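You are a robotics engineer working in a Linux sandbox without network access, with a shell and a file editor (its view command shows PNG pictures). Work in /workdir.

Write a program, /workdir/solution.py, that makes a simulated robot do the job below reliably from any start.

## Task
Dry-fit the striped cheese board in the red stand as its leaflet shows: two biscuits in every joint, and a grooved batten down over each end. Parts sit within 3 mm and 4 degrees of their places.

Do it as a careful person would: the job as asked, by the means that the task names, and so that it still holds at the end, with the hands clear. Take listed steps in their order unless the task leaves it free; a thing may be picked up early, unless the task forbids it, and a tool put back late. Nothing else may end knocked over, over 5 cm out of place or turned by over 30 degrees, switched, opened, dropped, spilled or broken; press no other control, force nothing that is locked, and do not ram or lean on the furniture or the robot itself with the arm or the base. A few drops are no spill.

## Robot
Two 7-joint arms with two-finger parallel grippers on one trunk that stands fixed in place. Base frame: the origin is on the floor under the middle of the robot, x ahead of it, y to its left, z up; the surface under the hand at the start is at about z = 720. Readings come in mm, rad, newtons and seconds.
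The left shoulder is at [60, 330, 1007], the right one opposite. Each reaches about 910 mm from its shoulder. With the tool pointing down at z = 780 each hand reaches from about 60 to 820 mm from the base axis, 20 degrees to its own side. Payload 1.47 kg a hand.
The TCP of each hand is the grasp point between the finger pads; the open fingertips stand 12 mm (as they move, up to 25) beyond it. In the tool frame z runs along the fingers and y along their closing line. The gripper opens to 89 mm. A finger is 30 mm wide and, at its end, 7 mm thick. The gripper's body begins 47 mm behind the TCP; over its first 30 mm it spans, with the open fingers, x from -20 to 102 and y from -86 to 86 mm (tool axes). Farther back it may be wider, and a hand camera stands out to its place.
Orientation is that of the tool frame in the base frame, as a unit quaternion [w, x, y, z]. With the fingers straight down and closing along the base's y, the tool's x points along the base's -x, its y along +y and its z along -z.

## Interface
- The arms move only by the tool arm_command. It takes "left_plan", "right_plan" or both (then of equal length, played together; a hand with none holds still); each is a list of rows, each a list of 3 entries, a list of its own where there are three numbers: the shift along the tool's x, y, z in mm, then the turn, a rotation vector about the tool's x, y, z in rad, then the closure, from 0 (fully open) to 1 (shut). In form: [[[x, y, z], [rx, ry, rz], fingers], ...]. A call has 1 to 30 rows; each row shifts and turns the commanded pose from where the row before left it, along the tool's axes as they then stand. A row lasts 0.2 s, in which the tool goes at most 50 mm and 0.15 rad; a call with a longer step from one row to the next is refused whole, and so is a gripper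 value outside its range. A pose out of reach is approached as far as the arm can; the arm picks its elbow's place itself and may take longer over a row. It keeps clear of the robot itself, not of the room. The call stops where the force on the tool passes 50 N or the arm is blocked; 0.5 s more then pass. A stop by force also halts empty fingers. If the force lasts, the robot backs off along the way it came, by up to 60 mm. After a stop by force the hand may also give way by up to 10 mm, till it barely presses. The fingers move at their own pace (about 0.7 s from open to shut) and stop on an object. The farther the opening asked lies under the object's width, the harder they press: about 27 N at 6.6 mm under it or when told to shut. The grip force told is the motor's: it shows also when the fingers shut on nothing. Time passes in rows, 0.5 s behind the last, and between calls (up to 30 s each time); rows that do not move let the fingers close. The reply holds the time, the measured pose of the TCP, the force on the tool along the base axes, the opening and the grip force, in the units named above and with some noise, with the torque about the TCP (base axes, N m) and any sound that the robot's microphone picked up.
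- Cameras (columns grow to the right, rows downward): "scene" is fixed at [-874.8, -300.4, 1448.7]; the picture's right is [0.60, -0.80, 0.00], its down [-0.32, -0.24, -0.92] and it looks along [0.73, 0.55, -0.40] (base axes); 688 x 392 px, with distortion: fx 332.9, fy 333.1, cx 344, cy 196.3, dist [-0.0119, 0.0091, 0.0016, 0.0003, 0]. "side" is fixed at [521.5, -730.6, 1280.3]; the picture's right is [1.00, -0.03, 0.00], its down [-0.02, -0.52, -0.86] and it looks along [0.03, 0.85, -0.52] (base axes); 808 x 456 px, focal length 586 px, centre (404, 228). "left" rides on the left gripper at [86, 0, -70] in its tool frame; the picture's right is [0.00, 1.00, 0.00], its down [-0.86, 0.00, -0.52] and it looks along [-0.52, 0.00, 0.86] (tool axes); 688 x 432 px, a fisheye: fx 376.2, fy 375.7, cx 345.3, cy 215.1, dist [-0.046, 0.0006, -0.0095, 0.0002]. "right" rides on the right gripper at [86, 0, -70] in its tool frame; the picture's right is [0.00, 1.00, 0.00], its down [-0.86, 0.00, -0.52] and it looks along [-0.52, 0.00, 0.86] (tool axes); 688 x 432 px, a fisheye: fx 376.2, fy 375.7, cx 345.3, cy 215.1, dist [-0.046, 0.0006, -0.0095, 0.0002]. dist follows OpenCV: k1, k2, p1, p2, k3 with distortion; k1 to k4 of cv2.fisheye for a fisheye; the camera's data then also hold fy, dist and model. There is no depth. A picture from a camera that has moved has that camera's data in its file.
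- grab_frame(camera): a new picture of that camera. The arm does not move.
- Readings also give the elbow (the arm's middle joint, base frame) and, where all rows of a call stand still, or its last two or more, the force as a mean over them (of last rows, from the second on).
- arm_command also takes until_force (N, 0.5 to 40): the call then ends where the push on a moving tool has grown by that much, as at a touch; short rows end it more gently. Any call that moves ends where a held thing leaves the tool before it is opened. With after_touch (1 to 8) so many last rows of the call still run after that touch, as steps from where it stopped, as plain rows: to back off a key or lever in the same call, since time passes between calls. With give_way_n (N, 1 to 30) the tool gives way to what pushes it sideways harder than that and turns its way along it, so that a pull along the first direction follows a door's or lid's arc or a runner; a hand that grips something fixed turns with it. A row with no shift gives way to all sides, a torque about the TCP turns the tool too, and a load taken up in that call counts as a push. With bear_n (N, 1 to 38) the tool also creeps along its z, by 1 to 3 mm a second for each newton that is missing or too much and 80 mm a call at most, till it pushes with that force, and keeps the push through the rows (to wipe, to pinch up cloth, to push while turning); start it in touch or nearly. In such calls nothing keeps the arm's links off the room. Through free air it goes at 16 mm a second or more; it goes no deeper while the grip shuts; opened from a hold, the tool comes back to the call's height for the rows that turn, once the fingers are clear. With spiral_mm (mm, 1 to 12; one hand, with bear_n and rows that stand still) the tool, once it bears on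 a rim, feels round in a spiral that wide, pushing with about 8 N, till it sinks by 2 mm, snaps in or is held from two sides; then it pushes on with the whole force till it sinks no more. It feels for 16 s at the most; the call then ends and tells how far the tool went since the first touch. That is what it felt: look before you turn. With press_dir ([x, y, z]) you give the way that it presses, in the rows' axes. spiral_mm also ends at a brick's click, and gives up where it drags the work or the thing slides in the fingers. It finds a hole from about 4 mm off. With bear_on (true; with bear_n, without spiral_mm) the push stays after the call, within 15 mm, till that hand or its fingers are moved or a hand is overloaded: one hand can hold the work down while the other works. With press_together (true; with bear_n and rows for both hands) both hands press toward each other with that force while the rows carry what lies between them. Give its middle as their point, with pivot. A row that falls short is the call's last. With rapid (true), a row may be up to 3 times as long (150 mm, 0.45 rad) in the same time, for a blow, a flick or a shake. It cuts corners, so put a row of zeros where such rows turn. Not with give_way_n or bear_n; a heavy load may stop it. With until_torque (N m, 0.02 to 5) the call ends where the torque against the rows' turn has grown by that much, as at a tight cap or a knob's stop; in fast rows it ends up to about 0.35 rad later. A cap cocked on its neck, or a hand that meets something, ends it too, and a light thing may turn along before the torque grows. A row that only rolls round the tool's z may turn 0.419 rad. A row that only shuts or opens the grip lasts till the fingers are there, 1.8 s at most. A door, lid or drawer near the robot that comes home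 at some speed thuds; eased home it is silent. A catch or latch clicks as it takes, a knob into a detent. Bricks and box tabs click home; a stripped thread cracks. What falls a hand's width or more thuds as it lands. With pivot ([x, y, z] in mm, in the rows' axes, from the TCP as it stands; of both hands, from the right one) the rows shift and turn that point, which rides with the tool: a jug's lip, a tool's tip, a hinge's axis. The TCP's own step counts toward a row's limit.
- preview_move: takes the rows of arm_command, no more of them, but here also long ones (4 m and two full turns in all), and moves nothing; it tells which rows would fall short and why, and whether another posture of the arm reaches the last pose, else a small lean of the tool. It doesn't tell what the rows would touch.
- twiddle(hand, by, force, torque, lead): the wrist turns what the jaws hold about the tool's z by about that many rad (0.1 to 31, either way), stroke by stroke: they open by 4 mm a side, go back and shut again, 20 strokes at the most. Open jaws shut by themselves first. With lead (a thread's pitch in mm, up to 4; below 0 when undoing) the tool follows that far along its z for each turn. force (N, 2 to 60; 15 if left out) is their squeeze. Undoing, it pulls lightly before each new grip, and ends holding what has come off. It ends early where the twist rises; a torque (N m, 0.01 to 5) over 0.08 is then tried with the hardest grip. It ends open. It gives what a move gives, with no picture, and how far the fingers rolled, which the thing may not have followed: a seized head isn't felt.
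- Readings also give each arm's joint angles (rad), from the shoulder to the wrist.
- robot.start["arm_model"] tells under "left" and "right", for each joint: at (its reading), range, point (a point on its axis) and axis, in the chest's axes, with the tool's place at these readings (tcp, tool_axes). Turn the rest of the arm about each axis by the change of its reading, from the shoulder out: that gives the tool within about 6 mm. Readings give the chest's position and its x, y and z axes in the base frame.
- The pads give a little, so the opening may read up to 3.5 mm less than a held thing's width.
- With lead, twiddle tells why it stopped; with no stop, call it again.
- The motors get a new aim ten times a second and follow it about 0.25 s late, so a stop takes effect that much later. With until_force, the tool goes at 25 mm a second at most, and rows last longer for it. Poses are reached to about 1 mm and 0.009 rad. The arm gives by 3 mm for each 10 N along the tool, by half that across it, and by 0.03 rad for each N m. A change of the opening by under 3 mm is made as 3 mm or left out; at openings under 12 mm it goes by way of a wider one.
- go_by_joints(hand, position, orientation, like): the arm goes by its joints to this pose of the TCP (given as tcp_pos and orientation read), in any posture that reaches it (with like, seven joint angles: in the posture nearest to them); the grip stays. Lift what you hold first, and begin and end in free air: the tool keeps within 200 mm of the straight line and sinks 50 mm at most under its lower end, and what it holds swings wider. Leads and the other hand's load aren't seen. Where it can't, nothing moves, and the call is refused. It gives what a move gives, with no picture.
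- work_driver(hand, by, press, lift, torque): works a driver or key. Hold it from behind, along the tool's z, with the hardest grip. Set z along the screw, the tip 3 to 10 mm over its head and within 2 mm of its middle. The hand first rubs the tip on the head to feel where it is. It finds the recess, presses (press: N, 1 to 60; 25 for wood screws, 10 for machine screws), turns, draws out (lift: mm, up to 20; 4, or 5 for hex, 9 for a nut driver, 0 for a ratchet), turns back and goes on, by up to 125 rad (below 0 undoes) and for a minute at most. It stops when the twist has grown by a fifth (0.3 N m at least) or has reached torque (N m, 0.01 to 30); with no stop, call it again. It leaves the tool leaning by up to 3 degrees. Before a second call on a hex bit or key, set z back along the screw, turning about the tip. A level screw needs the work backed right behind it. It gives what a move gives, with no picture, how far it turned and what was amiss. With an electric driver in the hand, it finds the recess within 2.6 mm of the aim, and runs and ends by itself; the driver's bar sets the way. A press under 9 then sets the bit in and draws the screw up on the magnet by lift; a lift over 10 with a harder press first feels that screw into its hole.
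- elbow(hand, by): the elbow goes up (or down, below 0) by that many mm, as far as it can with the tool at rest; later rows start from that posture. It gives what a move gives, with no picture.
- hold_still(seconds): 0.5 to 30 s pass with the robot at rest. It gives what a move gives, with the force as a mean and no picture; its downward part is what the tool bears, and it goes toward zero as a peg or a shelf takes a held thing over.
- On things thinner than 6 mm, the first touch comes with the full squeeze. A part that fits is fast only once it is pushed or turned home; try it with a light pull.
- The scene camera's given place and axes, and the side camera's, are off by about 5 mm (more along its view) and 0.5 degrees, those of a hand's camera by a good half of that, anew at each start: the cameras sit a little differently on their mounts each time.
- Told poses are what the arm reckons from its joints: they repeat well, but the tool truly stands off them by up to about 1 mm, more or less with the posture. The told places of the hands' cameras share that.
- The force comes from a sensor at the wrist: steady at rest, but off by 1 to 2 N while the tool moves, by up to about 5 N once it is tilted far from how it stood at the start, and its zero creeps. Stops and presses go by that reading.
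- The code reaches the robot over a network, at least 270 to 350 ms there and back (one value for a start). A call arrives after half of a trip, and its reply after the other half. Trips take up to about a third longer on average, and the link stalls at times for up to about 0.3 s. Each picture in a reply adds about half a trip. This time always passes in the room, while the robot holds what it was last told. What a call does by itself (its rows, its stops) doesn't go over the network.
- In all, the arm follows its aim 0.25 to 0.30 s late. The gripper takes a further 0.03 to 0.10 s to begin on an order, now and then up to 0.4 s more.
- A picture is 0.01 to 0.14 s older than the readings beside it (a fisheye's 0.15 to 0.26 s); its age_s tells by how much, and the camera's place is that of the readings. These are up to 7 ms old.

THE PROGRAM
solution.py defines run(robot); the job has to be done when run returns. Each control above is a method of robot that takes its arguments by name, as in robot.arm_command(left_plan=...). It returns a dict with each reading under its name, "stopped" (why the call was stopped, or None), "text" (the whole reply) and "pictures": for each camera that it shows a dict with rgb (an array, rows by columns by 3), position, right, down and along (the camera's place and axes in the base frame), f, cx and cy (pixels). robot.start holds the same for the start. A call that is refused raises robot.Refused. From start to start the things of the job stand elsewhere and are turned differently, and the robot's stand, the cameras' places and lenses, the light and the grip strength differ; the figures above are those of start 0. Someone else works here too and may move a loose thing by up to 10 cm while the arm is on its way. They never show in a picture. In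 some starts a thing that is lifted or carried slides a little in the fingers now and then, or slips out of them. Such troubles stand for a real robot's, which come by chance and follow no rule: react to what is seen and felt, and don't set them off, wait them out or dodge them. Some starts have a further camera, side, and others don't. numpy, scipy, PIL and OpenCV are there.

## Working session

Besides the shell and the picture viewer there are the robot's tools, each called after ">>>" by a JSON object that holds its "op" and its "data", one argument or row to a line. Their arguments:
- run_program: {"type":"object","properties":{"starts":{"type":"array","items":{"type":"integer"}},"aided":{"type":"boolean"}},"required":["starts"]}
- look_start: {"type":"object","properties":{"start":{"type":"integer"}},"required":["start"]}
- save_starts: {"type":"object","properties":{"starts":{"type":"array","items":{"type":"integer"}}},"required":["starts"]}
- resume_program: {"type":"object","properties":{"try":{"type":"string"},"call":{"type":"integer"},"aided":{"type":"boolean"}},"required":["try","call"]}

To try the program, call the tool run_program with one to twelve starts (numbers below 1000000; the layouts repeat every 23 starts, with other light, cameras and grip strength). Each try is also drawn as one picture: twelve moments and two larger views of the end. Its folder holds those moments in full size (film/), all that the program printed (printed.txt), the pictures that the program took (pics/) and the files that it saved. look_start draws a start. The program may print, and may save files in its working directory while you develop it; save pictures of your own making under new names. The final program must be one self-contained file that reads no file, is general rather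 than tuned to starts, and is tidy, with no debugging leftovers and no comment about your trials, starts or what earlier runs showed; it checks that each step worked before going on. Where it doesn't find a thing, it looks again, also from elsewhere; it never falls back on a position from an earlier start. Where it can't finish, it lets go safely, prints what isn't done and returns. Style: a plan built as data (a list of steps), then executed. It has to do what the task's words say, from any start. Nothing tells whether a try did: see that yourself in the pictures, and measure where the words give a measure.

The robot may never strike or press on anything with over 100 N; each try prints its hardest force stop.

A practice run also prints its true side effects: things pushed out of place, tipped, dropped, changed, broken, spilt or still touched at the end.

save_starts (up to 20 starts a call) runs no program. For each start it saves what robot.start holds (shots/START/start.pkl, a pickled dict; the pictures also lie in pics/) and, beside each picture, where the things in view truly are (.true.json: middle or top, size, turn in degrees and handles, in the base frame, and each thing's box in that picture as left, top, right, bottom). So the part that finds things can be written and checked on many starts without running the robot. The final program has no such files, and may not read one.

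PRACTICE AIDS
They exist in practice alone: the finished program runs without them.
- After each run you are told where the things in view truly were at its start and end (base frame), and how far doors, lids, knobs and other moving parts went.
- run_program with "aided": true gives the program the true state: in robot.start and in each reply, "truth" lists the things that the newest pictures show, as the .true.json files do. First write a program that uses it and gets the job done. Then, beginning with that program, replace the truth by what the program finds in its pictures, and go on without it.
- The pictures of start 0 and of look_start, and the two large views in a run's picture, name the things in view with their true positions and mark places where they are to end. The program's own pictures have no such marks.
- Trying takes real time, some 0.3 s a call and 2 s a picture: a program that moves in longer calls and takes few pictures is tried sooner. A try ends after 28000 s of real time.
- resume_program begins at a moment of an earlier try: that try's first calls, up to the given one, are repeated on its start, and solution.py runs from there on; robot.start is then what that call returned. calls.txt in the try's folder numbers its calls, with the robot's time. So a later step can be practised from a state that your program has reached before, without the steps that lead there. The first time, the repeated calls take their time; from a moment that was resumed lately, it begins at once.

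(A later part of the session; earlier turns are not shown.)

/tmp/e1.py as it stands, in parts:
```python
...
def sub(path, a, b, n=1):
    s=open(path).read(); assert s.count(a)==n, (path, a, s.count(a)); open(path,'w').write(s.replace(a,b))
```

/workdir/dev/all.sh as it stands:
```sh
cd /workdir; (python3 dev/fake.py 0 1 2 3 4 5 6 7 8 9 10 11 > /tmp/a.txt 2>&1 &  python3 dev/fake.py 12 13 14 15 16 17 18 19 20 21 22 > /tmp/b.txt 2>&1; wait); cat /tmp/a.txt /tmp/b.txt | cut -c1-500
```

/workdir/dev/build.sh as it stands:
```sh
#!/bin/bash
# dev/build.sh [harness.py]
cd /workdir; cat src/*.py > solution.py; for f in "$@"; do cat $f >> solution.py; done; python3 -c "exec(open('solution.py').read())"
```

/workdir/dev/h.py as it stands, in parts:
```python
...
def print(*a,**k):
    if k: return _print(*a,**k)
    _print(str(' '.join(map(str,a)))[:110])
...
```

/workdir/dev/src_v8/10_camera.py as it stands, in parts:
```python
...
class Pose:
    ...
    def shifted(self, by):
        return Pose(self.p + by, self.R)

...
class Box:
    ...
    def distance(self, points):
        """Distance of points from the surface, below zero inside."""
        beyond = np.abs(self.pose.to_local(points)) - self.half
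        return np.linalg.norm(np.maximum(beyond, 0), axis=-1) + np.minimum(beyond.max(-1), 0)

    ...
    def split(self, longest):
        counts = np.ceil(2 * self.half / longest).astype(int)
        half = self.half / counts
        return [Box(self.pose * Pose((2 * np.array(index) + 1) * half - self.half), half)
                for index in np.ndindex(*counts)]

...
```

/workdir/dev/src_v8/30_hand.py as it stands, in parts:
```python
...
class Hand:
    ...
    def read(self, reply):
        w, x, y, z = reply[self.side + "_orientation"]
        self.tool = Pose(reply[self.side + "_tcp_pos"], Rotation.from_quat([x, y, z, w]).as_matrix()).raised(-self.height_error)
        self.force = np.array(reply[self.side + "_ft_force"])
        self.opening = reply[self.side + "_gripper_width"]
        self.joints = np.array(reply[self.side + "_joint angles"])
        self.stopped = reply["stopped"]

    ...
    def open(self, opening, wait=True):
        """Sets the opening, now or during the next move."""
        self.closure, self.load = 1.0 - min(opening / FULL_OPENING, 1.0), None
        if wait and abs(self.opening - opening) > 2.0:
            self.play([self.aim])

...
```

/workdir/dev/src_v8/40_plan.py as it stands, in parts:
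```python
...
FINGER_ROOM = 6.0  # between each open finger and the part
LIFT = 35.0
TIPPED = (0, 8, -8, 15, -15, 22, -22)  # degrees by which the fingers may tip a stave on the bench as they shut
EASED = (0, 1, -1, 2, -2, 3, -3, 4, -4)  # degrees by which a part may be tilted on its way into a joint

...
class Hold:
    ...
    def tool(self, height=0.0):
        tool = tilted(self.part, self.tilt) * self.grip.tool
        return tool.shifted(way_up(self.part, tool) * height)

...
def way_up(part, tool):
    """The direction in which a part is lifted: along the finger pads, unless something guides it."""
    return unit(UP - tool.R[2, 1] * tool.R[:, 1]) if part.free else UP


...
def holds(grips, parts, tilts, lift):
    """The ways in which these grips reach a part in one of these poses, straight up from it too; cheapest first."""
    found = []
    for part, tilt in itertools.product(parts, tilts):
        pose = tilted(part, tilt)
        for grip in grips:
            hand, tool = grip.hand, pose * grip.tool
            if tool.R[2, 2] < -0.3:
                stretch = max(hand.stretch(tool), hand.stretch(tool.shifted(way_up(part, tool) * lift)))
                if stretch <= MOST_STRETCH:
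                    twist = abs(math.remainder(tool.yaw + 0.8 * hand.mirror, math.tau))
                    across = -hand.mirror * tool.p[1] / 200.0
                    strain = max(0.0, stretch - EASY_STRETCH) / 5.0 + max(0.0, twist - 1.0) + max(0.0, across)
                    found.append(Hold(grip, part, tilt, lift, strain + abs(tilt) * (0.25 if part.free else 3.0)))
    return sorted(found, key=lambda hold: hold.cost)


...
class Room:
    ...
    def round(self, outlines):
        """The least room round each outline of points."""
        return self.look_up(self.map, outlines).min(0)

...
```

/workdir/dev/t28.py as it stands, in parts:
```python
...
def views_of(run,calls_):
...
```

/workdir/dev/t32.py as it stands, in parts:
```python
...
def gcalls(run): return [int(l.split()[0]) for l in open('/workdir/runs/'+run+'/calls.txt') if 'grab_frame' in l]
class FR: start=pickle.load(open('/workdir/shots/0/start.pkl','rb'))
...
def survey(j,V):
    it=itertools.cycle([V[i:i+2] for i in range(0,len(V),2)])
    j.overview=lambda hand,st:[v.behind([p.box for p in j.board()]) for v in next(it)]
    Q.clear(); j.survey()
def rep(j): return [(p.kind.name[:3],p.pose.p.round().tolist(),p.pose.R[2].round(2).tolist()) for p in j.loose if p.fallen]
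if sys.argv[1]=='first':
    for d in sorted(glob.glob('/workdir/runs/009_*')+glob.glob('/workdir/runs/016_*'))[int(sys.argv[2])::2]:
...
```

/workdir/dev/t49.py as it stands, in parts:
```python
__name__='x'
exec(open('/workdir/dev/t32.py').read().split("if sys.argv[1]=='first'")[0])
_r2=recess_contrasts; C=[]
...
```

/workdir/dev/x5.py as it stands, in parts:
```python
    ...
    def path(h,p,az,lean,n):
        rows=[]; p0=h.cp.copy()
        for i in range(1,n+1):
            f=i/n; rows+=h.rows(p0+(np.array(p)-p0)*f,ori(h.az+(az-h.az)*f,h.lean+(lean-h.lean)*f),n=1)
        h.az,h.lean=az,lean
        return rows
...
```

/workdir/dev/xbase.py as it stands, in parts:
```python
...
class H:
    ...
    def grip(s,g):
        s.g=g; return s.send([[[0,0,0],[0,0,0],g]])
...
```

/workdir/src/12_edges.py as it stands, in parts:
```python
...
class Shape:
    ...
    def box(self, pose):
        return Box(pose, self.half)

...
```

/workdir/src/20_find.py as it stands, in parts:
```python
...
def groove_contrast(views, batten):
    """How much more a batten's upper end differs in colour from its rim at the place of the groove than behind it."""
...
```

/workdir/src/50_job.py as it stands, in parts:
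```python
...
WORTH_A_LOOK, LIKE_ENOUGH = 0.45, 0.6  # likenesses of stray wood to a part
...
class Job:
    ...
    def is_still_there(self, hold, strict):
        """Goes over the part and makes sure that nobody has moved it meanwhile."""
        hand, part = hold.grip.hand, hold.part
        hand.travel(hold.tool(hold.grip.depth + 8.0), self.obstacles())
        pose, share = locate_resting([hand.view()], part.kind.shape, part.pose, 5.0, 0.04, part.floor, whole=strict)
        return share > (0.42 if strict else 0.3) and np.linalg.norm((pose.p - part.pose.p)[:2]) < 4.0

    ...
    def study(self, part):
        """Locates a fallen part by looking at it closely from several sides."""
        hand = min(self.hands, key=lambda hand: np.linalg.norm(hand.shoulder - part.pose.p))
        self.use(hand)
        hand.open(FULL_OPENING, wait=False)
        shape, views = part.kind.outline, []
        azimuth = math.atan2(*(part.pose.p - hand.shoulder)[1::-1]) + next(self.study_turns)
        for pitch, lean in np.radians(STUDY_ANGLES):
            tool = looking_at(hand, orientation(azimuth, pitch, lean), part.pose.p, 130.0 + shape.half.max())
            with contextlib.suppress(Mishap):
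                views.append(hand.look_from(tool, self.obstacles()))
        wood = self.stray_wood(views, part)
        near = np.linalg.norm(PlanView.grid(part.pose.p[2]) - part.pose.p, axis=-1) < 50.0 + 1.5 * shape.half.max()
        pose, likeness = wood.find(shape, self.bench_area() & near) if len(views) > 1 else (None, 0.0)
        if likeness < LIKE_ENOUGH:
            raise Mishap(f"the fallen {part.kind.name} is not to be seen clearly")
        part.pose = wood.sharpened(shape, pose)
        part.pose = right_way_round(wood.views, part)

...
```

```bash
cd /workdir; cat > dev/t65.py <<'E'
__name__='x'
exec(open('/workdir/dev/t32.py').read().split("if sys.argv[1]=='first'")[0])
_l=locate_standing_batten; C=[]
def ls(V,m,s):
    r=_l(V,m,s); C.append('%s y%.0f q%.2f g%.2f'%(r[0].p[:2].round(),np.degrees(r[0].yaw),r[1],groove_contrast(V,r[0]))); return r
locate_standing_batten=ls
for d in sorted(glob.glob('/workdir/runs/03[012]_*'))[int(sys.argv[1])::2]:
    run=os.path.basename(d)
    try: V=views_of(run,gcalls(run)[:4])
    except Exception as e: print(run,e); continue
    j=Job(FR); C.clear(); survey(j,V); print(d[-11:].replace('start',''),len(j.loose),C,rep(j),flush=True)
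E
(python3 dev/t65.py 0 > /tmp/a.txt 2>&1 & python3 dev/t65.py 1 > /tmp/b.txt 2>&1; wait); cat /tmp/a.txt /tmp/b.txt | cut -c1-200
```

```text
030_25 15 ['[ 728. -209.] y94 q0.81 g2.31', '[ 798. -209.] y88 q0.66 g1.84'] []
030_29 15 ['[ 731. -308.] y89 q0.68 g2.77', '[ 801. -309.] y88 q0.72 g2.10'] []
030_39 15 ['[ 730. -211.] y103 q0.53 g2.11', '[ 796. -210.] y125 q0.47 g-0.09'] []
030_45 15 ['[ 729. -360.] y90 q0.68 g3.35', '[ 800. -361.] y89 q0.65 g2.82'] []
030_48 15 ['[ 730. -209.] y92 q0.75 g2.34', '[ 800. -209.] y90 q0.64 g1.56'] []
031_51 15 ['[ 801. -260.] y86 q0.66 g1.79', '[ 731. -260.] y82 q0.47 g2.66'] []
031_53 15 ['[ 729. -208.] y92 q0.72 g2.08', '[ 799. -208.] y90 q0.66 g2.10'] []
031_55 15 ['[ 730. -309.] y89 q0.66 g2.73', '[ 800. -309.] y88 q0.70 g2.14'] []
031_57 15 ['[ 800. -408.] y94 q0.61 g2.47', '[ 731. -409.] y89 q0.58 g3.31'] []
031_59 15 ['[ 730. -261.] y91 q0.76 g2.88', '[ 800. -261.] y87 q0.75 g2.23'] []
031_61 15 ['[ 731. -211.] y94 q0.75 g2.26', '[ 801. -210.] y85 q0.66 g2.26'] []
032_54 15 ['[ 730. -308.] y90 q0.65 g2.95', '[ 800. -308.] y89 q0.62 g2.35'] []
032_63 15 ['[ 729. -260.] y89 q0.59 g2.66', '[ 799. -260.] y88 q0.76 g2.09'] []
032_65 15 ['[ 779. -310.] y-106 q0.66 g0.37', '[ 847. -308.] y88 q0.64 g0.99'] []
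032_67 15 ['[ 800. -257.] y88 q0.70 g2.10', '[ 730. -257.] y91 q0.68 g3.02'] []
032_69 15 ['[ 729. -260.] y93 q0.80 g3.04', '[ 799. -260.] y87 q0.81 g2.07'] []
032_71 15 ['[ 731. -210.] y91 q0.77 g2.43', '[ 801. -210.] y87 q0.65 g1.83'] []
030_27 15 ['[ 730. -210.] y93 q0.79 g2.51', '[ 800. -210.] y89 q0.62 g1.84'] []
030_35 15 ['[ 731. -309.] y89 q0.69 g3.14', '[ 799. -309.] y96 q0.66 g2.05'] []
030_44 15 ['[ 729. -260.] y95 q0.70 g2.75', '[ 799. -260.] y74 q0.66 g-0.23'] []
030_47 15 ['[ 729. -360.] y90 q0.68 g3.48', '[ 799. -360.] y88 q0.65 g2.94'] []
030_50 15 ['[ 730. -210.] y94 q0.82 g2.37', '[ 800. -210.] y82 q0.59 g1.51'] []
031_52 15 ['[ 800. -309.] y89 q0.66 g2.52', '[ 730. -309.] y89 q0.66 g2.86'] []
031_54 15 ['[ 730. -308.] y89 q0.64 g2.95', '[ 800. -308.] y89 q0.62 g2.19'] []
031_56 15 ['[ 731. -310.] y89 q0.71 g3.12', '[ 801. -310.] y88 q0.68 g1.77'] []
031_58 15 ['[ 800. -309.] y88 q0.75 g2.22', '[ 730. -309.] y91 q0.69 g3.29'] []
031_60 15 ['[ 729. -309.] y89 q0.68 g2.95', '[ 799. -309.] y88 q0.68 g2.17'] []
031_62 15 ['[ 730. -210.] y92 q0.72 g2.50', '[ 800. -210.] y90 q0.68 g2.06'] []
032_57 15 ['[ 800. -409.] y94 q0.58 g2.32', '[ 731. -410.] y89 q0.62 g3.61'] []
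032_64 15 ['[ 730. -310.] y88 q0.67 g2.99', '[ 800. -310.] y88 q0.69 g2.24'] []
032_66 15 ['[ 730. -259.] y85 q0.71 g2.63', '[ 800. -259.] y86 q0.75 g1.89'] [('slo', [580.0, 12.0, 737.0], [0.0, 0.0, 1.0])]
032_68 15 ['[ 798. -359.] y89 q0.64 g2.45', '[ 728. -359.] y90 q0.59 g3.33'] []
032_70 15 ['[ 730. -359.] y90 q0.70 g3.14', '[ 800. -359.] y90 q0.73 g2.60'] []
032_72 15 ['[ 730. -410.] y89 q0.57 g3.84', '[ 800. -409.] y88 q0.56 g2.47'] []
```

```bash
cd /workdir; cat > /tmp/p.py <<'E'
exec(open('/tmp/e1.py').read())
sub('/workdir/src/40_plan.py','''LIFT = 35.0
''','''LIFT = 35.0
HOVER = 8.0  # between the fingertips and a part that they are about to take
''')
sub('/workdir/src/40_plan.py','''                stretch = max(hand.stretch(tool), hand.stretch(tool.shifted(way_up(part, tool) * lift)))
''','''                above = tool.shifted(way_up(part, tool) * max(lift, grip.depth + HOVER))
                stretch = max(hand.stretch(tool), hand.stretch(above))
''')
sub('/workdir/src/50_job.py','hold.grip.depth + 8.0','hold.grip.depth + HOVER',2)
sub('/workdir/src/50_job.py','''        if likeness < LIKE_ENOUGH:
            raise''','''        if likeness < LIKE_ENOUGH:
            self.doubts = [point for point in self.doubts if part.box.distance(point) > 5.0]  # it may be upright after all
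            raise''')
E
python3 /tmp/p.py; grep -n "HOVER" src/*.py | cut -c1-120; awk '/STEP stave 2/{f=1} /STEP stave 4/{f=0} f' runs/032_start57/log.txt | grep -v "travel\|settle\|posture" | sed -E 's/ +/ /g; s/: the force.*//' | cut -c1-170
```

```text
src/40_plan.py:7:HOVER = 8.0  # between the fingertips and a part that they are about to take
src/40_plan.py:123:                above = tool.shifted(way_up(part, tool) * max(lift, grip.depth + HOVER))
src/50_job.py:218:        hand.travel(hold.tool(hold.grip.depth + HOVER), self.obstacles())
src/50_job.py:545:        hand.travel(hold.tool(hold.grip.depth + HOVER), self.obstacles(step))
 69 151.4 STEP stave 2, the maple stave
 71 155.7 fit stave pic 71 d[-1.9 0.1 -0.8] r[ 0. 0. -3.] q0.50 
 73 158.0 fit stave pic 73 d[ 0.6 0.3 -0.9] r[0. 1. 0.] q0.67 
 73 158.0 take maple stave [708.3 129.9 737. ] yaw 17.2 right tilt 0
 74 160.9 feel False [-1.1 0. -0.4] f [ 0.1 -0.7 0.7] w 30.0
 75 162.2 shut w 18.0 f [-0.5 -0.6 0.5] err [-0.9 0. -0.2]
 78 167.6 fit stave pic 78 d[ 1.1 -0.1 -2.7] r[0. 1. 1.] q0.67 
 78 167.6 fit stave pic 78 d[ 1.1 -0.1 -2.7] r[0. 1. 1.] q0.67 
 78 167.6 fit stave pic 78 d[-1. 0.6 -0. ] r[-0. -0. -2.] q0.67 
 78 167.6 fit stave pic 78 d[-1. 0.6 -0. ] r[-0. -0. -2.] q0.67 
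 78 167.6 aim [-1. 0.6 -0. ] -1 over 0.0
 82 176.6 feel False [0.1 0.4 4.9] f [-0.7 -1.2 7.2] w 18.0
 82 176.6 lower -> -1.0
 86 181.3 fit stand pic 86 d[-0.1 0. -1.1] r[ 0. 0. -2.] q1.00 
 86 181.3 fit stave pic 86 d[ 0.3 0.5 -1.2] r[-0. 0. -1.] q0.83 
 86 181.3 check [ 0.3 0.5 -0. ]
 86 181.3 STEP left biscuit of joint 2
 88 185.8 fit biscuit pic 88 d[2.5 1. 1.3] r[ 0. 0. -0.] q1.00 
 90 187.9 fit biscuit pic 90 d[-0.8 0.1 1.3] r[ 0. -0. -10.] q0.94 
 90 187.9 take biscuit [ 637. -384.5 737.3] yaw -90.0 right tilt 0
 91 190.4 feel False [0.2 0.5 0.7] f [-0.4 -0.2 0.4] w 16.4
 92 191.7 shut w 4.0 f [-0.1 -0.4 0.4] err [ 0.3 0.3 -0.1]
 95 197.2 fit biscuit pic 95 d[-0.2 0.1 0. ] r[-0. 0. -0.] q0.50 
 95 197.2 fit stave pic 95 d[-2. 0. 0.6] r[0. 0. 1.] q1.00 
 95 197.2 fit stave pic 95 d[-2. 0. 0.6] r[0. 0. 1.] q1.00 
 95 197.2 aim [-2. 0.5 -0. ] 0 over 0.0
 99 206.0 ! arm_command {'until_force': 4.0} stopped in row 10 (right hand)
 99 206.0 feel True [0.1 0.3 5.6] f [0.3 0.2 1. ] w 4.0
 99 206.0 lower -> -0.4
 103 210.9 fit stave pic 103 d[-0.7 0.3 -0.2] r[-0. 0. -5.] q0.67 
 103 210.9 fit stave pic 103 d[-0.7 0.3 -0.2] r[-0. 0. -5.] q0.67 
 103 210.9 fit biscuit pic 103 d[ 4.2 -0.4 0.5] r[50. 40. -4.] q0.50 
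 103 210.9 check [-4.2 0.5 0. ]
 105 213.3 fit stave pic 105 d[-0.7 0. -0. ] r[-0. 0. -5.] q0.93 
 105 213.3 fit stave pic 105 d[-0.7 0. -0. ] r[-0. 0. -5.] q0.93 
 105 213.3 fit biscuit pic 105 d[ 1.9 -0.1 1. ] r[13. -4. 3.] q0.94 
 105 213.3 check [-1.9 0.1 0. ]
 105 213.3 STEP right biscuit of joint 2
 107 216.8 fit biscuit pic 107 d[2.4 1.3 1.1] r[ 0. 0. -3.] q1.00 
 109 219.0 fit biscuit pic 109 d[-0.3 -0.1 1.2] r[ 0. -0. 9.] q0.69 
 109 219.0 take biscuit [ 637.3 -296.4 737.3] yaw -90.2 right tilt 0
 110 221.5 feel False [ 0.8 -0.4 -0.1] f [-0.1 -0.1 0.5] w 16.0
 111 222.8 shut w 4.0 f [-0.4 -0.3 0.5] err [ 0.6 -0.3 0.1]
 112 224.3 MISHAP in play the biscuit has left the right hand
 112 224.3 RECOVER right [ 638.1 -309.5 803. ] az90 pi0 le40 w 0.0
 113 225.2 ! arm_command {} stopped in row 1 (right hand): the held thing left the tool; the comma []
 127 252.9 SURVEY stand [725. -99.7 730. ] 90.1 [('pla', [686.0, 234.0, 737.0], 16), ('map', [543.0, 171.0, 737.0], 101), ('che', [641.0, -71.0, 737.0], 77), ('bis', [550
 127 252.9 STEP right biscuit of joint 2
 130 266.3 fit biscuit pic 130 d[9.4 4.6 0.2] r[-0. -0. 3.] q0.50 
 132 268.6 fit biscuit pic 132 d[ 2.6 0.5 -0.3] r[-0. 0. -8.] q0.44 
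 132 268.6 take biscuit [ 636.6 -299.4 737.3] yaw -89.8 right tilt 0
 133 271.1 feel False [-0.1 0.1 0.1] f [-0.1 -0.5 0.2] w 16.4
 134 272.4 MISHAP in shut the right hand did not get the biscuit (opening 0.0)
 134 272.4 RECOVER right [ 636.5 -312.1 768.4] az90 pi0 le40 w 0.0
 154 314.8 find biscuit [ 624.5 -293.7 735.9] like 0.95
 154 314.8 SURVEY stand [725. -99.7 730. ] 90.1 [('pla', [685.0, 235.0, 737.0], 16), ('map', [543.0, 173.0, 737.0], 101), ('che', [642.0, -72.0, 737.0], 77), ('bis', [548
 154 314.8 STEP right biscuit of joint 2
 162 333.9 find biscuit [ 623.3 -294.8 733.5] like 1.03
 162 333.9 fit biscuit pic 156 d[ 0.1 -2.7 0.1] r[41. 20. 9.] q0.33 
 162 333.9 fit biscuit pic 156 d[ 0. -0. 0.] r[-0. -0. 0.] q0.33 
 162 333.9 fit biscuit pic 156 d[ 0.1 -1.1 0.9] r[-192. 6. -3.] q0.50 
 162 333.9 fit biscuit pic 156 d[ 0. 0. -0.] r[-0. 0. -0.] q0.50 
 162 333.9 fit biscuit pic 156 d[ 0.1 -2.4 -1. ] r[472. 18. 16.] q0.33 
 162 333.9 fit biscuit pic 156 d[ 0. -0. 0.] r[ 5. -1. -2.] q0.33 
 162 333.9 fit biscuit pic 156 d[-0.1 1.1 0. ] r[-284. -0. 1.] q0.46 
 162 333.9 fit biscuit pic 156 d[-0.2 0.5 -0.1] r[-95. 8. 46.] q0.25 
 162 333.9 fit biscuit pic 156 d[-0.2 -2.3 -1.5] r[268. 37. -67.] q0.39 
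 162 333.9 fit biscuit pic 156 d[-0. 0.2 0. ] r[-11. 2. 6.] q0.40 
 162 333.9 fit biscuit pic 156 d[-1. 5.4 0.9] r[-1. 1. 34.] q0.25 
 162 333.9 fit biscuit pic 156 d[ 0.1 -2.2 0.2] r[-0. 17. 2.] q0.00 
 162 333.9 sharpened d[ 0.1 -0.6 0.2] r[54. 17. -2.] like 1.01
 162 333.9 STUDIED biscuit [ 623.6 -294.8 733. ] up[0.0, 1.0, 0.0] yaw67
 164 343.8 take biscuit [ 623.6 -294.8 733. ] yaw 67.6 right tilt 0
 165 346.7 feel False [ 0.5 -0.8 -0. ] f [0.3 0. 0.3] w 68.0
 166 348.5 shut w 56.0 f [-0.4 -0.5 4.8] err [ 1.4 -1.3 2.6]
 176 372.8 fit biscuit pic 174 d[0.2 0.1 0.4] r[25. 25. 14.] q0.00 
 176 372.8 fit biscuit pic 174 d[-2. -0.1 0.7] r[24. 51. 7.] q0.90 
 176 372.8 fit biscuit pic 174 d[-0.9 -2.6 -3.9] r[-194. 82. 3.] q0.50 
 176 372.8 fit biscuit pic 174 d[-4.6 -0.5 -0.9] r[ 5. -123. 49.] q0.74 
 176 372.8 fit biscuit pic 174 d[-1. 3. -5.] r[259. -43. 7.] q0.33 
 176 372.8 fit biscuit pic 174 d[-0.5 -0.2 0.3] r[ 20. -44. -9.] q0.63 
 176 372.8 fit biscuit pic 174 d[ 0.7 -6.3 -0.1] r[-177. 47. -28.] q0.56 
 176 372.8 fit biscuit pic 174 d[ 1.8 -0.4 0.1] r[ 34. 8. -36.] q0.60 
 176 372.8 fit biscuit pic 174 d[-1.5 5.6 2.6] r[182. -63. -68.] q0.00 
 176 372.8 fit biscuit pic 174 d[-2.4 0.2 -0.8] r[ 7. -0. -31.] q0.50 
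 176 372.8 offered d[-1.5 0.9 -5.5] r[-69. -86. 8.] 1.45
 176 372.8 OFFERED True biscuit [582.3 -3.3 776.5] up[0.75, 0.65, -0.13] yaw22
 178 379.3 feel False [-0.1 -1.2 -0.6] f [-0.2 -0.5 1.4] w 16.0
 179 380.6 shut w 4.0 f [0.6 0. 1.2] err [ 0.1 -0.7 -0.9]
 182 387.3 TAKEN OVER
 186 404.3 fit biscuit pic 186 d[7.4 0. 0.1] r[-0. 0. 0.] q0.00 
 186 404.3 fit stave pic 186 d[-0.1 0.3 -0.1] r[ 0. -0. -6.] q0.71 
 186 404.3 fit stave pic 186 d[-0.1 0.3 -0.1] r[ 0. -0. -6.] q0.71 
 186 404.3 aim [-0.1 1.2 0. ] -7 over 0.0
 190 412.0 ! arm_command {'until_force': 4.0} stopped in row 4 (left hand)
 190 412.0 feel True [ 0.5 -0.4 23.4] f [-0.5 -0.5 1.4] w 4.0
 190 412.0 lower -> 17.4
 194 418.7 ! arm_command {'until_force': 4.0} stopped in row 5 (left hand)
 194 418.7 feel True [-0.2 -0.6 22.9] f [-0.6 -0.8 1.9] w 4.0
 194 418.7 lower -> 16.9
 198 425.8 ! arm_command {'until_force': 4.0} stopped in row 7 (left hand)
 198 425.8 feel True [ 0.8 -0.4 15.1] f [-0.2 -0.5 0.9] w 4.0
 198 425.8 lower -> 9.2
 202 432.4 ! arm_command {'until_force': 4.0} stopped in row 3 (left hand)
 202 432.4 feel True [ 0.7 -0.6 22.8] f [-0.1 -0.2 2.2] w 4.0
 202 432.4 lower -> 16.9
 206 439.6 ! arm_command {'until_force': 4.0} stopped in row 7 (left hand)
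 206 439.6 feel True [ 0.5 -0.7 14.6] f [-0.5 -0.5 1.3] w 4.0
 206 439.6 lower -> 8.7
 210 446.0 ! arm_command {'until_force': 4.0} stopped in row 3 (left hand)
 210 446.0 feel True [ 1.1 -0.3 22.5] f [-0.3 -0.5 1.6] w 4.0
 210 446.0 lower -> 16.7
 214 453.0 ! arm_command {'until_force': 4.0} stopped in row 6 (left hand)
 214 453.0 feel True [ 0.4 -1.1 14.6] f [-0.8 -0.4 1.5] w 4.0
 214 453.0 lower -> 8.6
 217 456.8 fit biscuit pic 217 d[ 6.7 -0. -0. ] r[-0. 0. -0.] q0.00 
 217 456.8 fit stave pic 217 d[-6.2 -0.3 1.5] r[0. 0. 1.] q0.71 
 217 456.8 fit stave pic 217 d[-6.2 -0.3 1.5] r[0. 0. 1.] q0.71 
 217 456.8 aim [-6.2 0.2 0. ] 0 over 0.0
 221 465.2 ! arm_command {'until_force': 4.0} stopped in row 8 (left hand)
 221 465.2 feel True [ 0.1 -0.6 12. ] f [-0.7 -0.6 1.5] w 4.0
 221 465.2 lower -> 6.1
 224 470.6 ! arm_command {'until_force': 4.0} stopped in row 7 (left hand)
 224 470.6 feel True [ 0. -1.5 11.6] f [-0.4 -0.8 2.1] w 4.0
 224 470.6 lower -> 5.7
 227 475.9 ! arm_command {'until_force': 4.0} stopped in row 6 (left hand)
 227 475.9 feel True [ 0.4 -0.4 11.8] f [-0.7 -0.4 1.7] w 4.0
 227 475.9 lower -> 5.9
 229 479.5 ! arm_command {'until_force': 4.0} stopped in row 6 (left hand)
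 229 479.5 feel True [ 1.4 -0.2 12. ] f [-0.1 -0.5 1.9] w 4.0
 229 479.5 lower -> 6.1
 233 486.1 ! arm_command {'until_force': 4.0} stopped in row 4 (left hand)
 233 486.1 feel True [ 2.8 0.9 21.2] f [-0.1 0.2 1.3] w 4.0
 233 486.1 lower -> 15.4
 237 492.7 ! arm_command {'until_force': 4.0} stopped in row 4 (left hand)
 237 492.7 feel True [ 3.7 0.2 20.5] f [-0.2 0.4 2.1] w 4.0
 237 492.7 lower -> 14.7
 241 499.2 ! arm_command {'until_force': 4.0} stopped in row 4 (left hand)
 241 499.2 feel True [ 1.1 -0.1 20.1] f [-0.7 0. 2.3] w 4.0
 241 499.2 lower -> 14.3
 242 500.3 MISHAP in fit the biscuit does not go in
 242 500.3 RECOVER left [ 723.8 -138.2 845.6] az-90 pi2 le52 w 4.0
 242 500.3 PUTBACK
 245 510.3 ! arm_command {'until_force': 3.0} stopped in row 24 (left hand)
 245 510.3 feel True [ 0.2 -0.6 8.9] f [-0.1 0. 1.3] w 4.0
 247 513.0 SETDOWN biscuit [560.2 -30.6 731.5] up[0.0, -0.0, 1.0] yaw90
 270 558.7 find biscuit [559.5 -27.5 731.6] like 1.03
 270 558.7 SURVEY stand [725. -99.7 730. ] 90.1 [('pla', [685.0, 234.0, 737.0], 16), ('map', [542.0, 173.0, 737.0], 101), ('che', [641.0, -71.0, 737.0], 77), ('bis', [592
 270 558.7 STEP right biscuit of joint 2
 285 597.4 find biscuit [560.4 -26.7 731.6] like 0.97
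 285 597.4 fit biscuit pic 276 d[-0.1 0.8 3.3] r[ 38. 5. -10.] q0.50 
 285 597.4 fit biscuit pic 276 d[-0. 0. 0.] r[-0. -4. -1.] q0.38 
 285 597.4 fit biscuit pic 276 d[-0.3 0.4 3.7] r[-204. 20. -4.] q0.43 
 285 597.4 fit biscuit pic 276 d[-0.4 -0.2 -0.1] r[ 26. -103. -32.] q0.48 
 285 597.4 fit biscuit pic 276 d[-0.5 0.1 1.9] r[210. -21. -2.] q0.42 
 285 597.4 fit biscuit pic 276 d[-0.3 -0.4 0.2] r[33. 3. -2.] q0.47 
 285 597.4 fit biscuit pic 276 d[-0.9 0.9 4. ] r[-187. -22. 62.] q0.36 
 285 597.4 fit biscuit pic 276 d[-1.9 0.8 0.9] r[ 11. 63. -57.] q0.29 
 285 597.4 fit biscuit pic 276 d[ 0.2 -4.2 3.9] r[189. 5. -10.] q0.30 
 285 597.4 fit biscuit pic 276 d[-0.3 -0.2 0.3] r[10. 9. 8.] q0.28 
 285 597.4 fit biscuit pic 276 d[-0.4 -0.4 0.8] r[ 2. -1. -8.] q0.46 
 285 597.4 fit biscuit pic 276 d[-1.8 1.7 -4.9] r[ -0. -78. 0.] q0.00 
 285 597.4 sharpened d[-0.4 -0.4 0.1] r[ 3. 12. -8.] like 0.94
 285 597.4 STUDIED biscuit [560.8 -26.3 731.5] up[-0.0, -0.0, -1.0] yaw-89
 288 611.6 take biscuit [560.8 -26.3 731.5] yaw -89.8 left tilt 0
 289 614.3 feel False [-0.5 0.2 1.2] f [-0.7 0.6 0.1] w 67.6
 290 616.3 shut w 56.0 f [-0.7 0.7 0.4] err [-0.5 0.1 1.4]
 303 652.6 fit biscuit pic 301 d[ 1.4 -1. 0.3] r[-22. 44. -3.] q0.00 
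 303 652.6 fit biscuit pic 301 d[-0.6 -0.1 -0.1] r[ -7. -22. 1.] q0.96 
 303 652.6 fit biscuit pic 301 d[ 0.8 -0.9 0.6] r[-377. 16. -4.] q0.96 
 303 652.6 fit biscuit pic 301 d[ 0. -0. -0.] r[-0. 6. 0.] q0.00 
 303 652.6 fit biscuit pic 301 d[-0.4 -1.7 -0.5] r[252. -3. -10.] q0.00 
 303 652.6 fit biscuit pic 301 d[-0.8 0.1 -0.2] r[ 5. -28. -6.] q0.00 
 303 652.6 fit biscuit pic 301 d[ 0.8 5.1 -0.6] r[-173. -6. 7.] q0.42 
 303 652.6 fit biscuit pic 301 d[-2.9 0.2 -0.3] r[ 3. 340. -86.] q0.43 
 303 652.6 fit biscuit pic 301 d[ 2.9 -5.1 -3.4] r[183. -53. -24.] q0.46 
 303 652.6 fit biscuit pic 301 d[-2.4 0. -0.1] r[ 7. 226. 24.] q0.54 
 303 652.6 offered d[ 0.8 -1. 0.3] r[-28. 22. -1.] 1.53
 303 652.6 OFFERED True biscuit [580.5 6. 822.4] up[-0.34, 0.89, 0.3] yaw53
 305 659.2 feel False [-0.2 0.7 -0.4] f [ 0.4 -0.9 0.4] w 16.4
 306 660.7 shut w 4.0 f [ 0.6 -0.9 0.5] err [-0. 0.4 -0.2]
 310 673.8 TAKEN OVER
 312 678.2 fit biscuit pic 312 d[-0.6 0.3 0. ] r[-0. -0. 1.] q1.00 
 312 678.2 fit stave pic 312 d[-0.4 -0.2 0.1] r[ 0. -0. -5.] q0.57 
 312 678.2 fit stave pic 312 d[-0.4 -0.2 0.1] r[ 0. -0. -5.] q0.57 
 312 678.2 aim [-0.4 0.6 0. ] -6 over 0.0
 316 686.5 ! arm_command {'until_force': 4.0} stopped in row 9 (right hand)
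 316 686.5 feel True [ 1. -0.3 10. ] f [ 0. -0.9 0.2] w 4.0
 316 686.5 lower -> 4.0
 320 691.1 fit stave pic 320 d[ 0. 1.2 -0.2] r[-0. -0. 4.] q0.93 
 320 691.1 fit stave pic 320 d[ 0. 1.2 -0.2] r[-0. -0. 4.] q0.93 
 320 691.1 fit biscuit pic 320 d[ 3.7 -0.3 -0.1] r[-15. -3. -1.] q0.00 
 320 691.1 check None
 322 693.5 fit stave pic 322 d[0. 0.1 0. ] r[ 0. -1. 3.] q0.97 
 322 693.5 fit stave pic 322 d[0. 0.1 0. ] r[ 0. -1. 3.] q0.97 
 322 693.5 fit biscuit pic 322 d[ 2.9 -0.4 0.1] r[-16. -2. -1.] q0.50 
 322 693.5 check [ 2.9 -0.4 -0. ]
 324 695.8 fit stave pic 324 d[0. 0.8 0.1] r[-0. -0. 3.] q0.90 
 324 695.8 fit stave pic 324 d[0. 0.8 0.1] r[-0. -0. 3.] q0.90 
 324 695.8 fit biscuit pic 324 d[ 1.6 -0.2 0.9] r[-28. -41. -5.] q0.88 
 324 695.8 check [ 1.6 -0.2 -0. ]
 324 695.8 STEP stave 3, the cherry stave
 326 698.4 fit stave pic 326 d[-0.7 -0.3 -2.7] r[-0. 0. 1.] q0.97 
 328 700.8 fit stave pic 328 d[-1.7 -0.5 -0.9] r[-0. 1. -2.] q1.00 
 328 700.8 take cherry stave [641.5 -71.9 737. ] yaw 77.4 right tilt 0
 329 703.7 feel False [-0.7 0.3 0.8] f [ 0. -0.4 0.3] w 30.0
 330 705.0 shut w 18.0 f [ 0. -0.7 0.5] err [-0.7 0.1 1.1]
 333 708.4 fit stave pic 333 d[-0.6 -0. -2.9] r[-1. 1. -4.] q0.93 
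 333 708.4 fit stave pic 333 d[-0.6 -0. -2.9] r[-1. 1. -4.] q0.93 
 333 708.4 fit stave pic 333 d[0.5 0.1 0.2] r[ 0. -0. 2.] q0.83 
 333 708.4 fit stave pic 333 d[0.5 0.1 0.2] r[ 0. -0. 2.] q0.83 
 333 708.4 aim [0.5 0.3 0. ] 1 over 0.0
 337 717.4 feel False [0.5 0.4 3.2] f [-0.7 -0.7 3.9] w 18.0
 337 717.4 lower -> -2.7
 341 722.1 fit stand pic 341 d[-0.2 0.6 -2.9] r[ 1. 1. -3.] q1.00 
 341 722.1 fit stave pic 341 d[-0. 0.5 0.1] r[-0. -0. 4.] q0.83 
 341 722.1 check [-0. 0.5 -0. ]
 341 722.1 STEP left biscuit of joint 3
 343 726.0 fit biscuit pic 343 d[2.1 0.4 1. ] r[-0. 0. -3.] q1.00 
 345 728.2 fit biscuit pic 345 d[-0.5 0.2 1. ] r[-0. -0. -3.] q1.00 
 345 728.2 take biscuit [ 592.4 -384.1 737.3] yaw -90.2 right tilt 0
 346 730.9 feel False [ 0.6 -0.1 1.1] f [-0.1 -0.5 0.7] w 16.4
 347 732.4 shut w 4.0 f [-0.2 -1. 0.8] err [ 0.6 -0.1 1.1]
 350 737.0 fit biscuit pic 350 d[5.4 0. 0.2] r[ 0. -0. 0.] q0.00 
 350 737.0 fit stave pic 350 d[ 0.3 0.3 -1.4] r[-0. 0. -2.] q1.00 
 350 737.0 fit stave pic 350 d[ 0.3 0.3 -1.4] r[-0. 0. -2.] q1.00 
 350 737.0 aim [ 0.3 0.9 -0. ] 2 over 0.0
 354 746.4 ! arm_command {'until_force': 4.0} stopped in row 11 (right hand)
 354 746.4 feel True [ 0.6 -0.3 5.4] f [ 0.2 -0.3 1.1] w 4.0
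 354 746.4 lower -> -0.6
 358 751.3 fit stave pic 358 d[-0.3 1.4 0.1] r[-0. 0. -1.] q0.67 
 358 751.3 fit stave pic 358 d[-0.3 1.4 0.1] r[-0. 0. -1.] q0.67 
 358 751.3 fit biscuit pic 358 d[-0.2 -0.4 -0.6] r[26. -3. -1.] q0.94 
 358 751.3 check [ 0.2 0.4 -0. ]
 358 751.3 STEP right biscuit of joint 3
 360 754.7 fit biscuit pic 360 d[0.7 0.6 0.9] r[-0. 0. -1.] q1.00 
 362 756.8 fit biscuit pic 362 d[-0.8 0. 0. ] r[ 0. -0. 14.] q1.00 
 362 756.8 take biscuit [ 592.6 -296.7 737.3] yaw -90.1 right tilt 0
 363 759.3 feel False [-1. -0.6 -0.1] f [ 0.3 -0.3 0.9] w 16.0
 364 760.7 shut w 4.0 f [ 0.2 -0.7 0.7] err [-1. -0.7 0.1]
 367 764.7 fit biscuit pic 367 d[-0.4 -0. 0. ] r[0. 0. 0.] q1.00 
 367 764.7 fit stave pic 367 d[-0.1 0. -1.6] r[-0. 1. -2.] q1.00 
 367 764.7 fit stave pic 367 d[-0.1 0. -1.6] r[-0. 1. -2.] q1.00 
 367 764.7 aim [-0.1 0.4 0. ] 3 over 0.0
 371 773.6 ! arm_command {'until_force': 4.0} stopped in row 11 (right hand)
 371 773.6 feel True [0.5 0.2 5. ] f [-0.2 -0.6 1.2] w 4.0
 371 773.6 lower -> -1.0
 375 778.5 fit stave pic 375 d[0.5 0.2 0. ] r[ 0. -0. -4.] q0.40 
 375 778.5 fit stave pic 375 d[ 0.5 0.2 -0. ] r[ 0. -0. -4.] q0.40 
 375 778.5 fit biscuit pic 375 d[ 0.8 -0.2 -0.5] r[32. -6. -1.] q1.00 
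 375 778.5 check [-0.8 0.2 0. ]
```

```bash
cd /workdir; dev/build.sh; bash dev/all.sh
```

```text
The board is dry-fitted.
0 t 506 cpu 8 Jr-0.1*left_biscuit_of_joint_ Jl-0.1 Jl-0.1 Jl-0.1 Pbat[570.   0.]-119
The board is dry-fitted.
1 t 478 cpu 7 Jr-0.1 Jl-0.1 Jl0.7 Jr-0.1 Pbat[570.   0.]-119
The board is dry-fitted.
2 t 502 cpu 7 Jl-0.1 Jr-0.1 Jr-0.1 Jl-0.1 Jl-0.1 Pbat[570.  40.]59
The board is dry-fitted.
3 t 522 cpu 9 Jr-0.1 Jr-0.1*left_biscuit_of_joint_ Jr-0.1 Jl-0.1*stave_5,_the_plain_wal Pbat[570. -60.]90 Jr-0.1 Jr-0.1*left_batten Pbat[570.  20.]-119
The board is dry-fitted.
4 t 485 cpu 7 Jr-0.1 Jr-0.1 Pbat[570.  40.]59 Jl0.7
The board is dry-fitted.
5 t 484 cpu 7 Jr-0.1 Jl0.7 Pbat[570.  -0.]-119
The board is dry-fitted.
6 t 493 cpu 8 Jr-0.1 Jr-0.1 Jl-0.1 Pbat[570.   0.]-119
The board is dry-fitted.
7 t 483 cpu 7 Jr-0.1 Jl-0.1 Pbat[570.  40.]59
The board is dry-fitted.
8 t 502 cpu 8 Jr-0.1 Jr-0.1 Jl-0.1 Jl-0.1 Pbat[570. -50.]-119
The board is dry-fitted.
9 t 477 cpu 7 Jr-0.1 Pbat[570.  -0.]-119
The board is dry-fitted.
10 t 503 cpu 9 Pche[600. -30.]60 Jr-0.1 Jr-0.1 Jl0.7 Pbat[570.  -0.]-119
The board is dry-fitted.
11 t 496 cpu 9 Jr-0.1 Jr-0.1*left_biscuit_of_joint_ Jr-0.1 Jr-0.1 Pbat[ 570. -170.]89 Jr-0.1*left_batten Pbat[570.  -0.]-119
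The board is dry-fitted.
12 t 488 cpu 7 Jr-0.1 Jl-0.1 Pbat[570.   0.]-119
The board is dry-fitted.
13 t 488 cpu 7 Jr-0.1 Jr-0.1*left_biscuit_of_joint_ Pbat[570.  -0.]-119
The board is dry-fitted.
14 t 494 cpu 7 Jr-0.1 Jr-0.1 Jl-0.1 Pbat[570.  -0.]-119
The board is dry-fitted.
15 t 476 cpu 7 Pche[530. 210.]90 Pbat[570.  30.]59
The board is dry-fitted.
16 t 488 cpu 7 Jr-0.1 Jr-0.1 Pbat[570.  40.]59 Jl0.7
The board is dry-fitted.
17 t 481 cpu 7 Jr-0.1*left_biscuit_of_joint_ Pbat[570.  10.]-119
The board is dry-fitted.
18 t 483 cpu 7 Jr-0.1 Pbat[570.  -0.]-119
The board is dry-fitted.
19 t 551 cpu 10 Jl-0.1*stave_2,_the_maple_sta Jr-0.1*right_biscuit_of_joint Jr-0.1 Jl-0.1*stave_4,_the_maple_sta Jl-0.1*stave_5,_the_plain_wal Pbat[610. -80.]89 Jr-0.1 Pbat[640.   0.]29 Jl-0.1*left_batten
The board is dry-fitted.
20 t 490 cpu 8 Jr-0.1*left_biscuit_of_joint_ Jl-0.1 Jl-0.1 Pbat[570.  10.]-119
The board is dry-fitted.
21 t 505 cpu 9 Pche[610.  30.]60 Jl-0.1 Jr-0.1 Pbat[570.  -0.]-119
The board is dry-fitted.
22 t 501 cpu 9 Jl-0.1 Jl-0.1*stave_1,_the_slotted_w Jr-0.1 Jl-0.1 Jl-0.1 Pbat[570.   0.]-119
```

```bash
cd /workdir; awk '/STEP right batten/{f=1} f' runs/032_start66/log.txt | grep -v "travel\|settle\|posture\|! arm\|feel" | awk '/fit batten/{c++; last=$0; next} {if(c){if(c==1)print last; c=0} print}' | sed -E 's/ +/ /g' | cut -c1-130 | awk '/lower/{printf "%s ", $5; l=1; next} {if(l){print ""; l=0} print}' | grep -v "shut\|PUTBACK\|RECOVER\|STEP" | head -110
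```

```text
 288 541.7 take batten [ 729.6 -260.6 811. ] yaw 88.9 right tilt 0
 293 551.3 fit stave pic 293 d[-0.5 1.3 -0.7] r[-0. 0. -6.] q0.90 
 293 551.3 fit stave pic 293 d[-0.5 1.3 -0.7] r[-0. 0. -6.] q0.90 
 293 551.3 fit stand pic 293 d[-1.9 2. -0. ] r[ 0. 0. -5.] q1.00 
 293 551.3 aim [-1.9 1. 0. ] -2 over -1.4
15.5 -0.2 
 304 574.7 fit stand pic 304 d[-1.5 0. -0.1] r[-0. 1. -4.] q1.00 
 304 574.7 fit batten pic 304 d[ 0.2 -0.2 1.4] r[0. 0. 6.] q1.00 
 304 574.7 check [ 0.2 -0.3 0. ]
 304 574.7 ASIDE batten [ 798. -260. 811.]
 308 582.8 take batten [ 799.6 -260.6 811. ] yaw 89.4 right tilt 0
 315 600.7 SETDOWN batten [570.3 20.2 805. ] up[0.0, -0.0, 1.0] yaw-120
 320 613.3 take batten [568.8 21.1 805. ] yaw -120.0 left tilt 0
 325 623.0 fit stave pic 325 d[ 2.7 2. -0.5] r[ 0. -0. -13.] q1.00 
 325 623.0 fit stave pic 325 d[ 2.7 2. -0.5] r[ 0. -0. -13.] q1.00 
 325 623.0 fit stand pic 325 d[ 2.6 3. -0. ] r[-0. 0. 7.] q0.88 
 325 623.0 aim [ 2.6 0.5 -0. ] -10 over 0.1
15.3 11.0 11.1 10.9 10.7 10.7 10.7 10.4 10.5 10.4 11.4 
 367 705.6 MISHAP in fit the batten does not go in
 372 720.2 SETDOWN batten [570.6 -1.8 805. ] up[0.0, -0.0, 1.0] yaw0
 386 744.4 SURVEY stand [724.7 51.3 730. ] 90.2 [('bat', [562.0, 0.0, 805.0], -3)]
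 394 762.2 take batten [561.3 -2.5 805. ] yaw -0.6 left tilt 0
 399 772.9 fit stave pic 399 d[-9.9 1.8 1.5] r[ 0. 1. -30.] q0.48 
 399 772.9 fit stave pic 399 d[-11.8 3.8 0.1] r[-0. -0. 6.] q0.50 
 399 772.9 fit stand pic 399 d[0.9 2.6 0. ] r[ 0. -0. -13.] q1.00 
 399 772.9 aim [ 0.9 4.3 -0. ] 10 over -12.8
15.0 11.0 11.1 11.2 11.0 11.1 11.1 11.2 11.0 10.9 10.9 
 440 852.9 MISHAP in fit the batten does not go in
 445 867.6 SETDOWN batten [571.2 -0.9 805. ] up[0.0, -0.0, 1.0] yaw0
 455 883.9 SURVEY stand [724.7 51.3 730. ] 90.2 [('bat', [558.0, -2.0, 805.0], -2)]
 460 896.9 take batten [559.3 -2.2 805. ] yaw -0.6 left tilt 0
 465 907.7 fit stave pic 465 d[-14.1 1.4 -1.4] r[ -0. -1. -23.] q0.13 
 465 907.7 fit stave pic 465 d[-13.1 3.6 0.1] r[-0. -0. -6.] q0.67 
 465 907.7 fit stand pic 465 d[ 1.6 3.8 -0. ] r[ 0. -0. 7.] q1.00 
 465 907.7 aim [ 1.6 2.7 -0. ] -2 over -14.7
15.7 11.2 11.2 11.2 10.9 11.1 11.1 10.8 11.1 10.9 11.0 
 502 981.7 MISHAP in fit the batten does not go in
 507 996.2 SETDOWN batten [571. 49.7 805. ] up[0.0, 0.0, 1.0] yaw0
 517 1012.0 SURVEY stand [724.7 51.3 730. ] 90.2 [('bat', [560.0, 48.0, 805.0], 0)]
 522 1024.5 take batten [561.4 48.4 805. ] yaw -0.2 left tilt 0
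 527 1035.4 fit stave pic 527 d[-13. 1.7 -0.1] r[ 0. -0. -14.] q0.24 
 527 1035.4 fit stave pic 527 d[-12.6 3.6 0.9] r[-0. 0. -7.] q0.89 
 527 1035.4 fit stand pic 527 d[ 1. 3.7 -0. ] r[-0. 0. 10.] q1.00 
 527 1035.4 aim [ 1. 2.5 -0. ] -3 over -13.6
14.9 10.6 10.4 10.2 11.2 11.0 11.0 10.9 11.0 11.1 10.8 
 572 1121.7 MISHAP in fit the batten does not go in
 577 1136.5 SETDOWN batten [571. 50.2 805. ] up[-0.0, 0.0, 1.0] yaw0
 587 1152.3 SURVEY stand [724.7 51.3 730. ] 90.2 [('bat', [560.0, 54.0, 805.0], 1)]
 592 1166.3 take batten [559.2 49.3 805. ] yaw -0.5 left tilt 0
 597 1177.3 fit stave pic 597 d[-10. 3.3 1.6] r[ 0. 1. -7.] q0.67 
 597 1177.3 fit stave pic 597 d[-10. 3.3 1.6] r[ 0. 1. -7.] q0.67 
 597 1177.3 fit stand pic 597 d[ 1.9 4.2 -0. ] r[-0. 0. 12.] q1.00 
 597 1177.3 aim [ 1.9 2.2 -0. ] -4 over -11.9
15.1 10.7 10.6 10.5 11.1 10.8 11.0 10.7 10.9 10.8 11.0 
 638 1257.8 MISHAP in fit the batten does not go in
 643 1272.2 SETDOWN batten [571.6 -1. 805. ] up[0.0, -0.0, 1.0] yaw0
 653 1288.4 SURVEY stand [724.7 51.3 730. ] 90.2 [('bat', [562.0, 0.0, 805.0], -6)]
 658 1301.1 take batten [561.7 -2.2 805. ] yaw -0.0 left tilt 0
 663 1312.2 fit stave pic 663 d[-14. 1.4 -0.6] r[ 0. -0. -8.] q0.19 
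 663 1312.2 fit stave pic 663 d[-15.2 3.5 -1.8] r[ 0. -1. -6.] q1.00 
 663 1312.2 fit stand pic 663 d[ 0.8 2.6 -0. ] r[ 0. -0. -2.] q1.00 
 663 1312.2 aim [0.8 2.5 0. ] -2 over -16.0
15.6 8.8 -0.7 
 680 1345.7 fit stand pic 680 d[ 0.2 1.2 -0.9] r[-0. -1. -4.] q0.96 
 680 1345.7 fit batten pic 680 d[ 1. 0.8 -0.2] r[ 0. -0. -10.] q1.00 
 680 1345.7 check [-1. -0.8 0. ]
 683 1354.1 fit stand pic 683 d[-0.4 0.2 -0.8] r[ 0. 1. -4.] q0.64 
 683 1354.1 fit batten pic 683 d[ 4. -0. -0.] r[ 0. -0. 1.] q0.50 
 683 1354.1 check None
 685 1356.4 fit stand pic 685 d[-2. 1.4 0.4] r[ 0. -0. -6.] q0.93 
 685 1356.4 fit batten pic 685 d[-3.8 -0.9 0. ] r[ 0. -0. -69.] q0.38 
 685 1356.4 check None
 687 1358.5 fit stand pic 687 d[-0.9 0.5 0.2] r[-0. -0. -4.] q0.75 
 687 1358.5 fit batten pic 687 d[-4.4 3.3 0.6] r[-0. -0. 53.] q0.50 
 687 1358.5 check None
 687 1358.5 MISHAP in check the batten is not seen in its place
 711 1404.0 find batten [865.8 482.8 763.1] like 0.04
 711 1404.0 SURVEY stand [724.7 51.3 730. ] 90.2 []
 713 1414.5 fit stand pic 713 d[-2.2 0. 0.3] r[-0. 0. -4.] q0.73 
 713 1414.5 fit batten pic 713 d[5.5 0.1 0.8] r[ 0. -0. 18.] q0.50 
 713 1414.5 check None
 715 1416.7 fit stand pic 715 d[-1.5 1.3 -0.1] r[ 0. 0. -4.] q0.86 
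 715 1416.7 fit batten pic 715 d[-4.5 -0.5 0.3] r[ 0. -0. -65.] q0.38 
 715 1416.7 check None
 717 1418.8 fit stand pic 717 d[-0.7 0.1 0. ] r[-0. -0. -6.] q0.88 
 717 1418.8 fit batten pic 717 d[ 4. 2.3 -0.6] r[-0. 0. 10.] q0.50 
 717 1418.8 check None
 717 1418.8 MISHAP in check the batten is not seen in its place
 737 1455.3 find batten [727.7 4.8 757.5] like 0.68
 737 1455.3 SURVEY stand [724.7 51.3 730. ] 90.2 [('batF', [728.0, 5.0, 757.0], 64)]
 746 1480.2 find batten [725.8 -75.3 825.7] like 1.09
 746 1480.2 sharpened d[0. 0. 0.] r[0. 0. 0.] like 1.09
 746 1480.2 STUDIED batten [725.8 -75.3 825.7] up[0.19, -0.01, -0.98] yaw86
 750 1501.7 take batten [725.8 -75.3 825.7] yaw 86.9 right tilt 0
 758 1523.9 SETDOWN batten [570.6 -20.6 805. ] up[0.0, -0.0, 1.0] yaw0
 768 1540.0 SURVEY stand [724.7 51.3 730. ] 90.2 [('bat', [572.0, -20.0, 805.0], 0)]
 773 1552.1 take batten [573.8 -20.9 805. ] yaw 0.7 right tilt 0
 781 1568.9 fit stave pic 781 d[0.6 1. 0.4] r[ -0. -0. -10.] q0.50 
 781 1568.9 fit stave pic 781 d[0.6 1. 0.4] r[ -0. -0. -10.] q0.50 
 781 1568.9 fit stand pic 781 d[-1.7 1. 0. ] r[ 0. 0. -1.] q1.00 
 781 1568.9 aim [-1.7 1.1 0. ] -6 over -2.3
15.2 -0.3 
 792 1592.3 fit stand pic 792 d[-1.9 0.9 0.7] r[ 1. -1. -5.] q1.00 
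 792 1592.3 fit batten pic 792 d[ 2. -0.3 -0.3] r[-0. -0. -5.] q1.00 
 792 1592.3 check [ 2. -0.3 -0. ]
 794 1594.6 fit stand pic 794 d[-2.2 0.7 0.1] r[-0. 0. -1.] q0.93 
 794 1594.6 fit batten pic 794 d[ 2. -0.3 -0.6] r[ -0. 0. -13.] q1.00 
 794 1594.6 check [ 2. -0.3 -0. ]
0.0 
 806 1614.0 fit stand pic 806 d[-2.1 0.1 0.1] r[-0. 1. -4.] q1.00 
```

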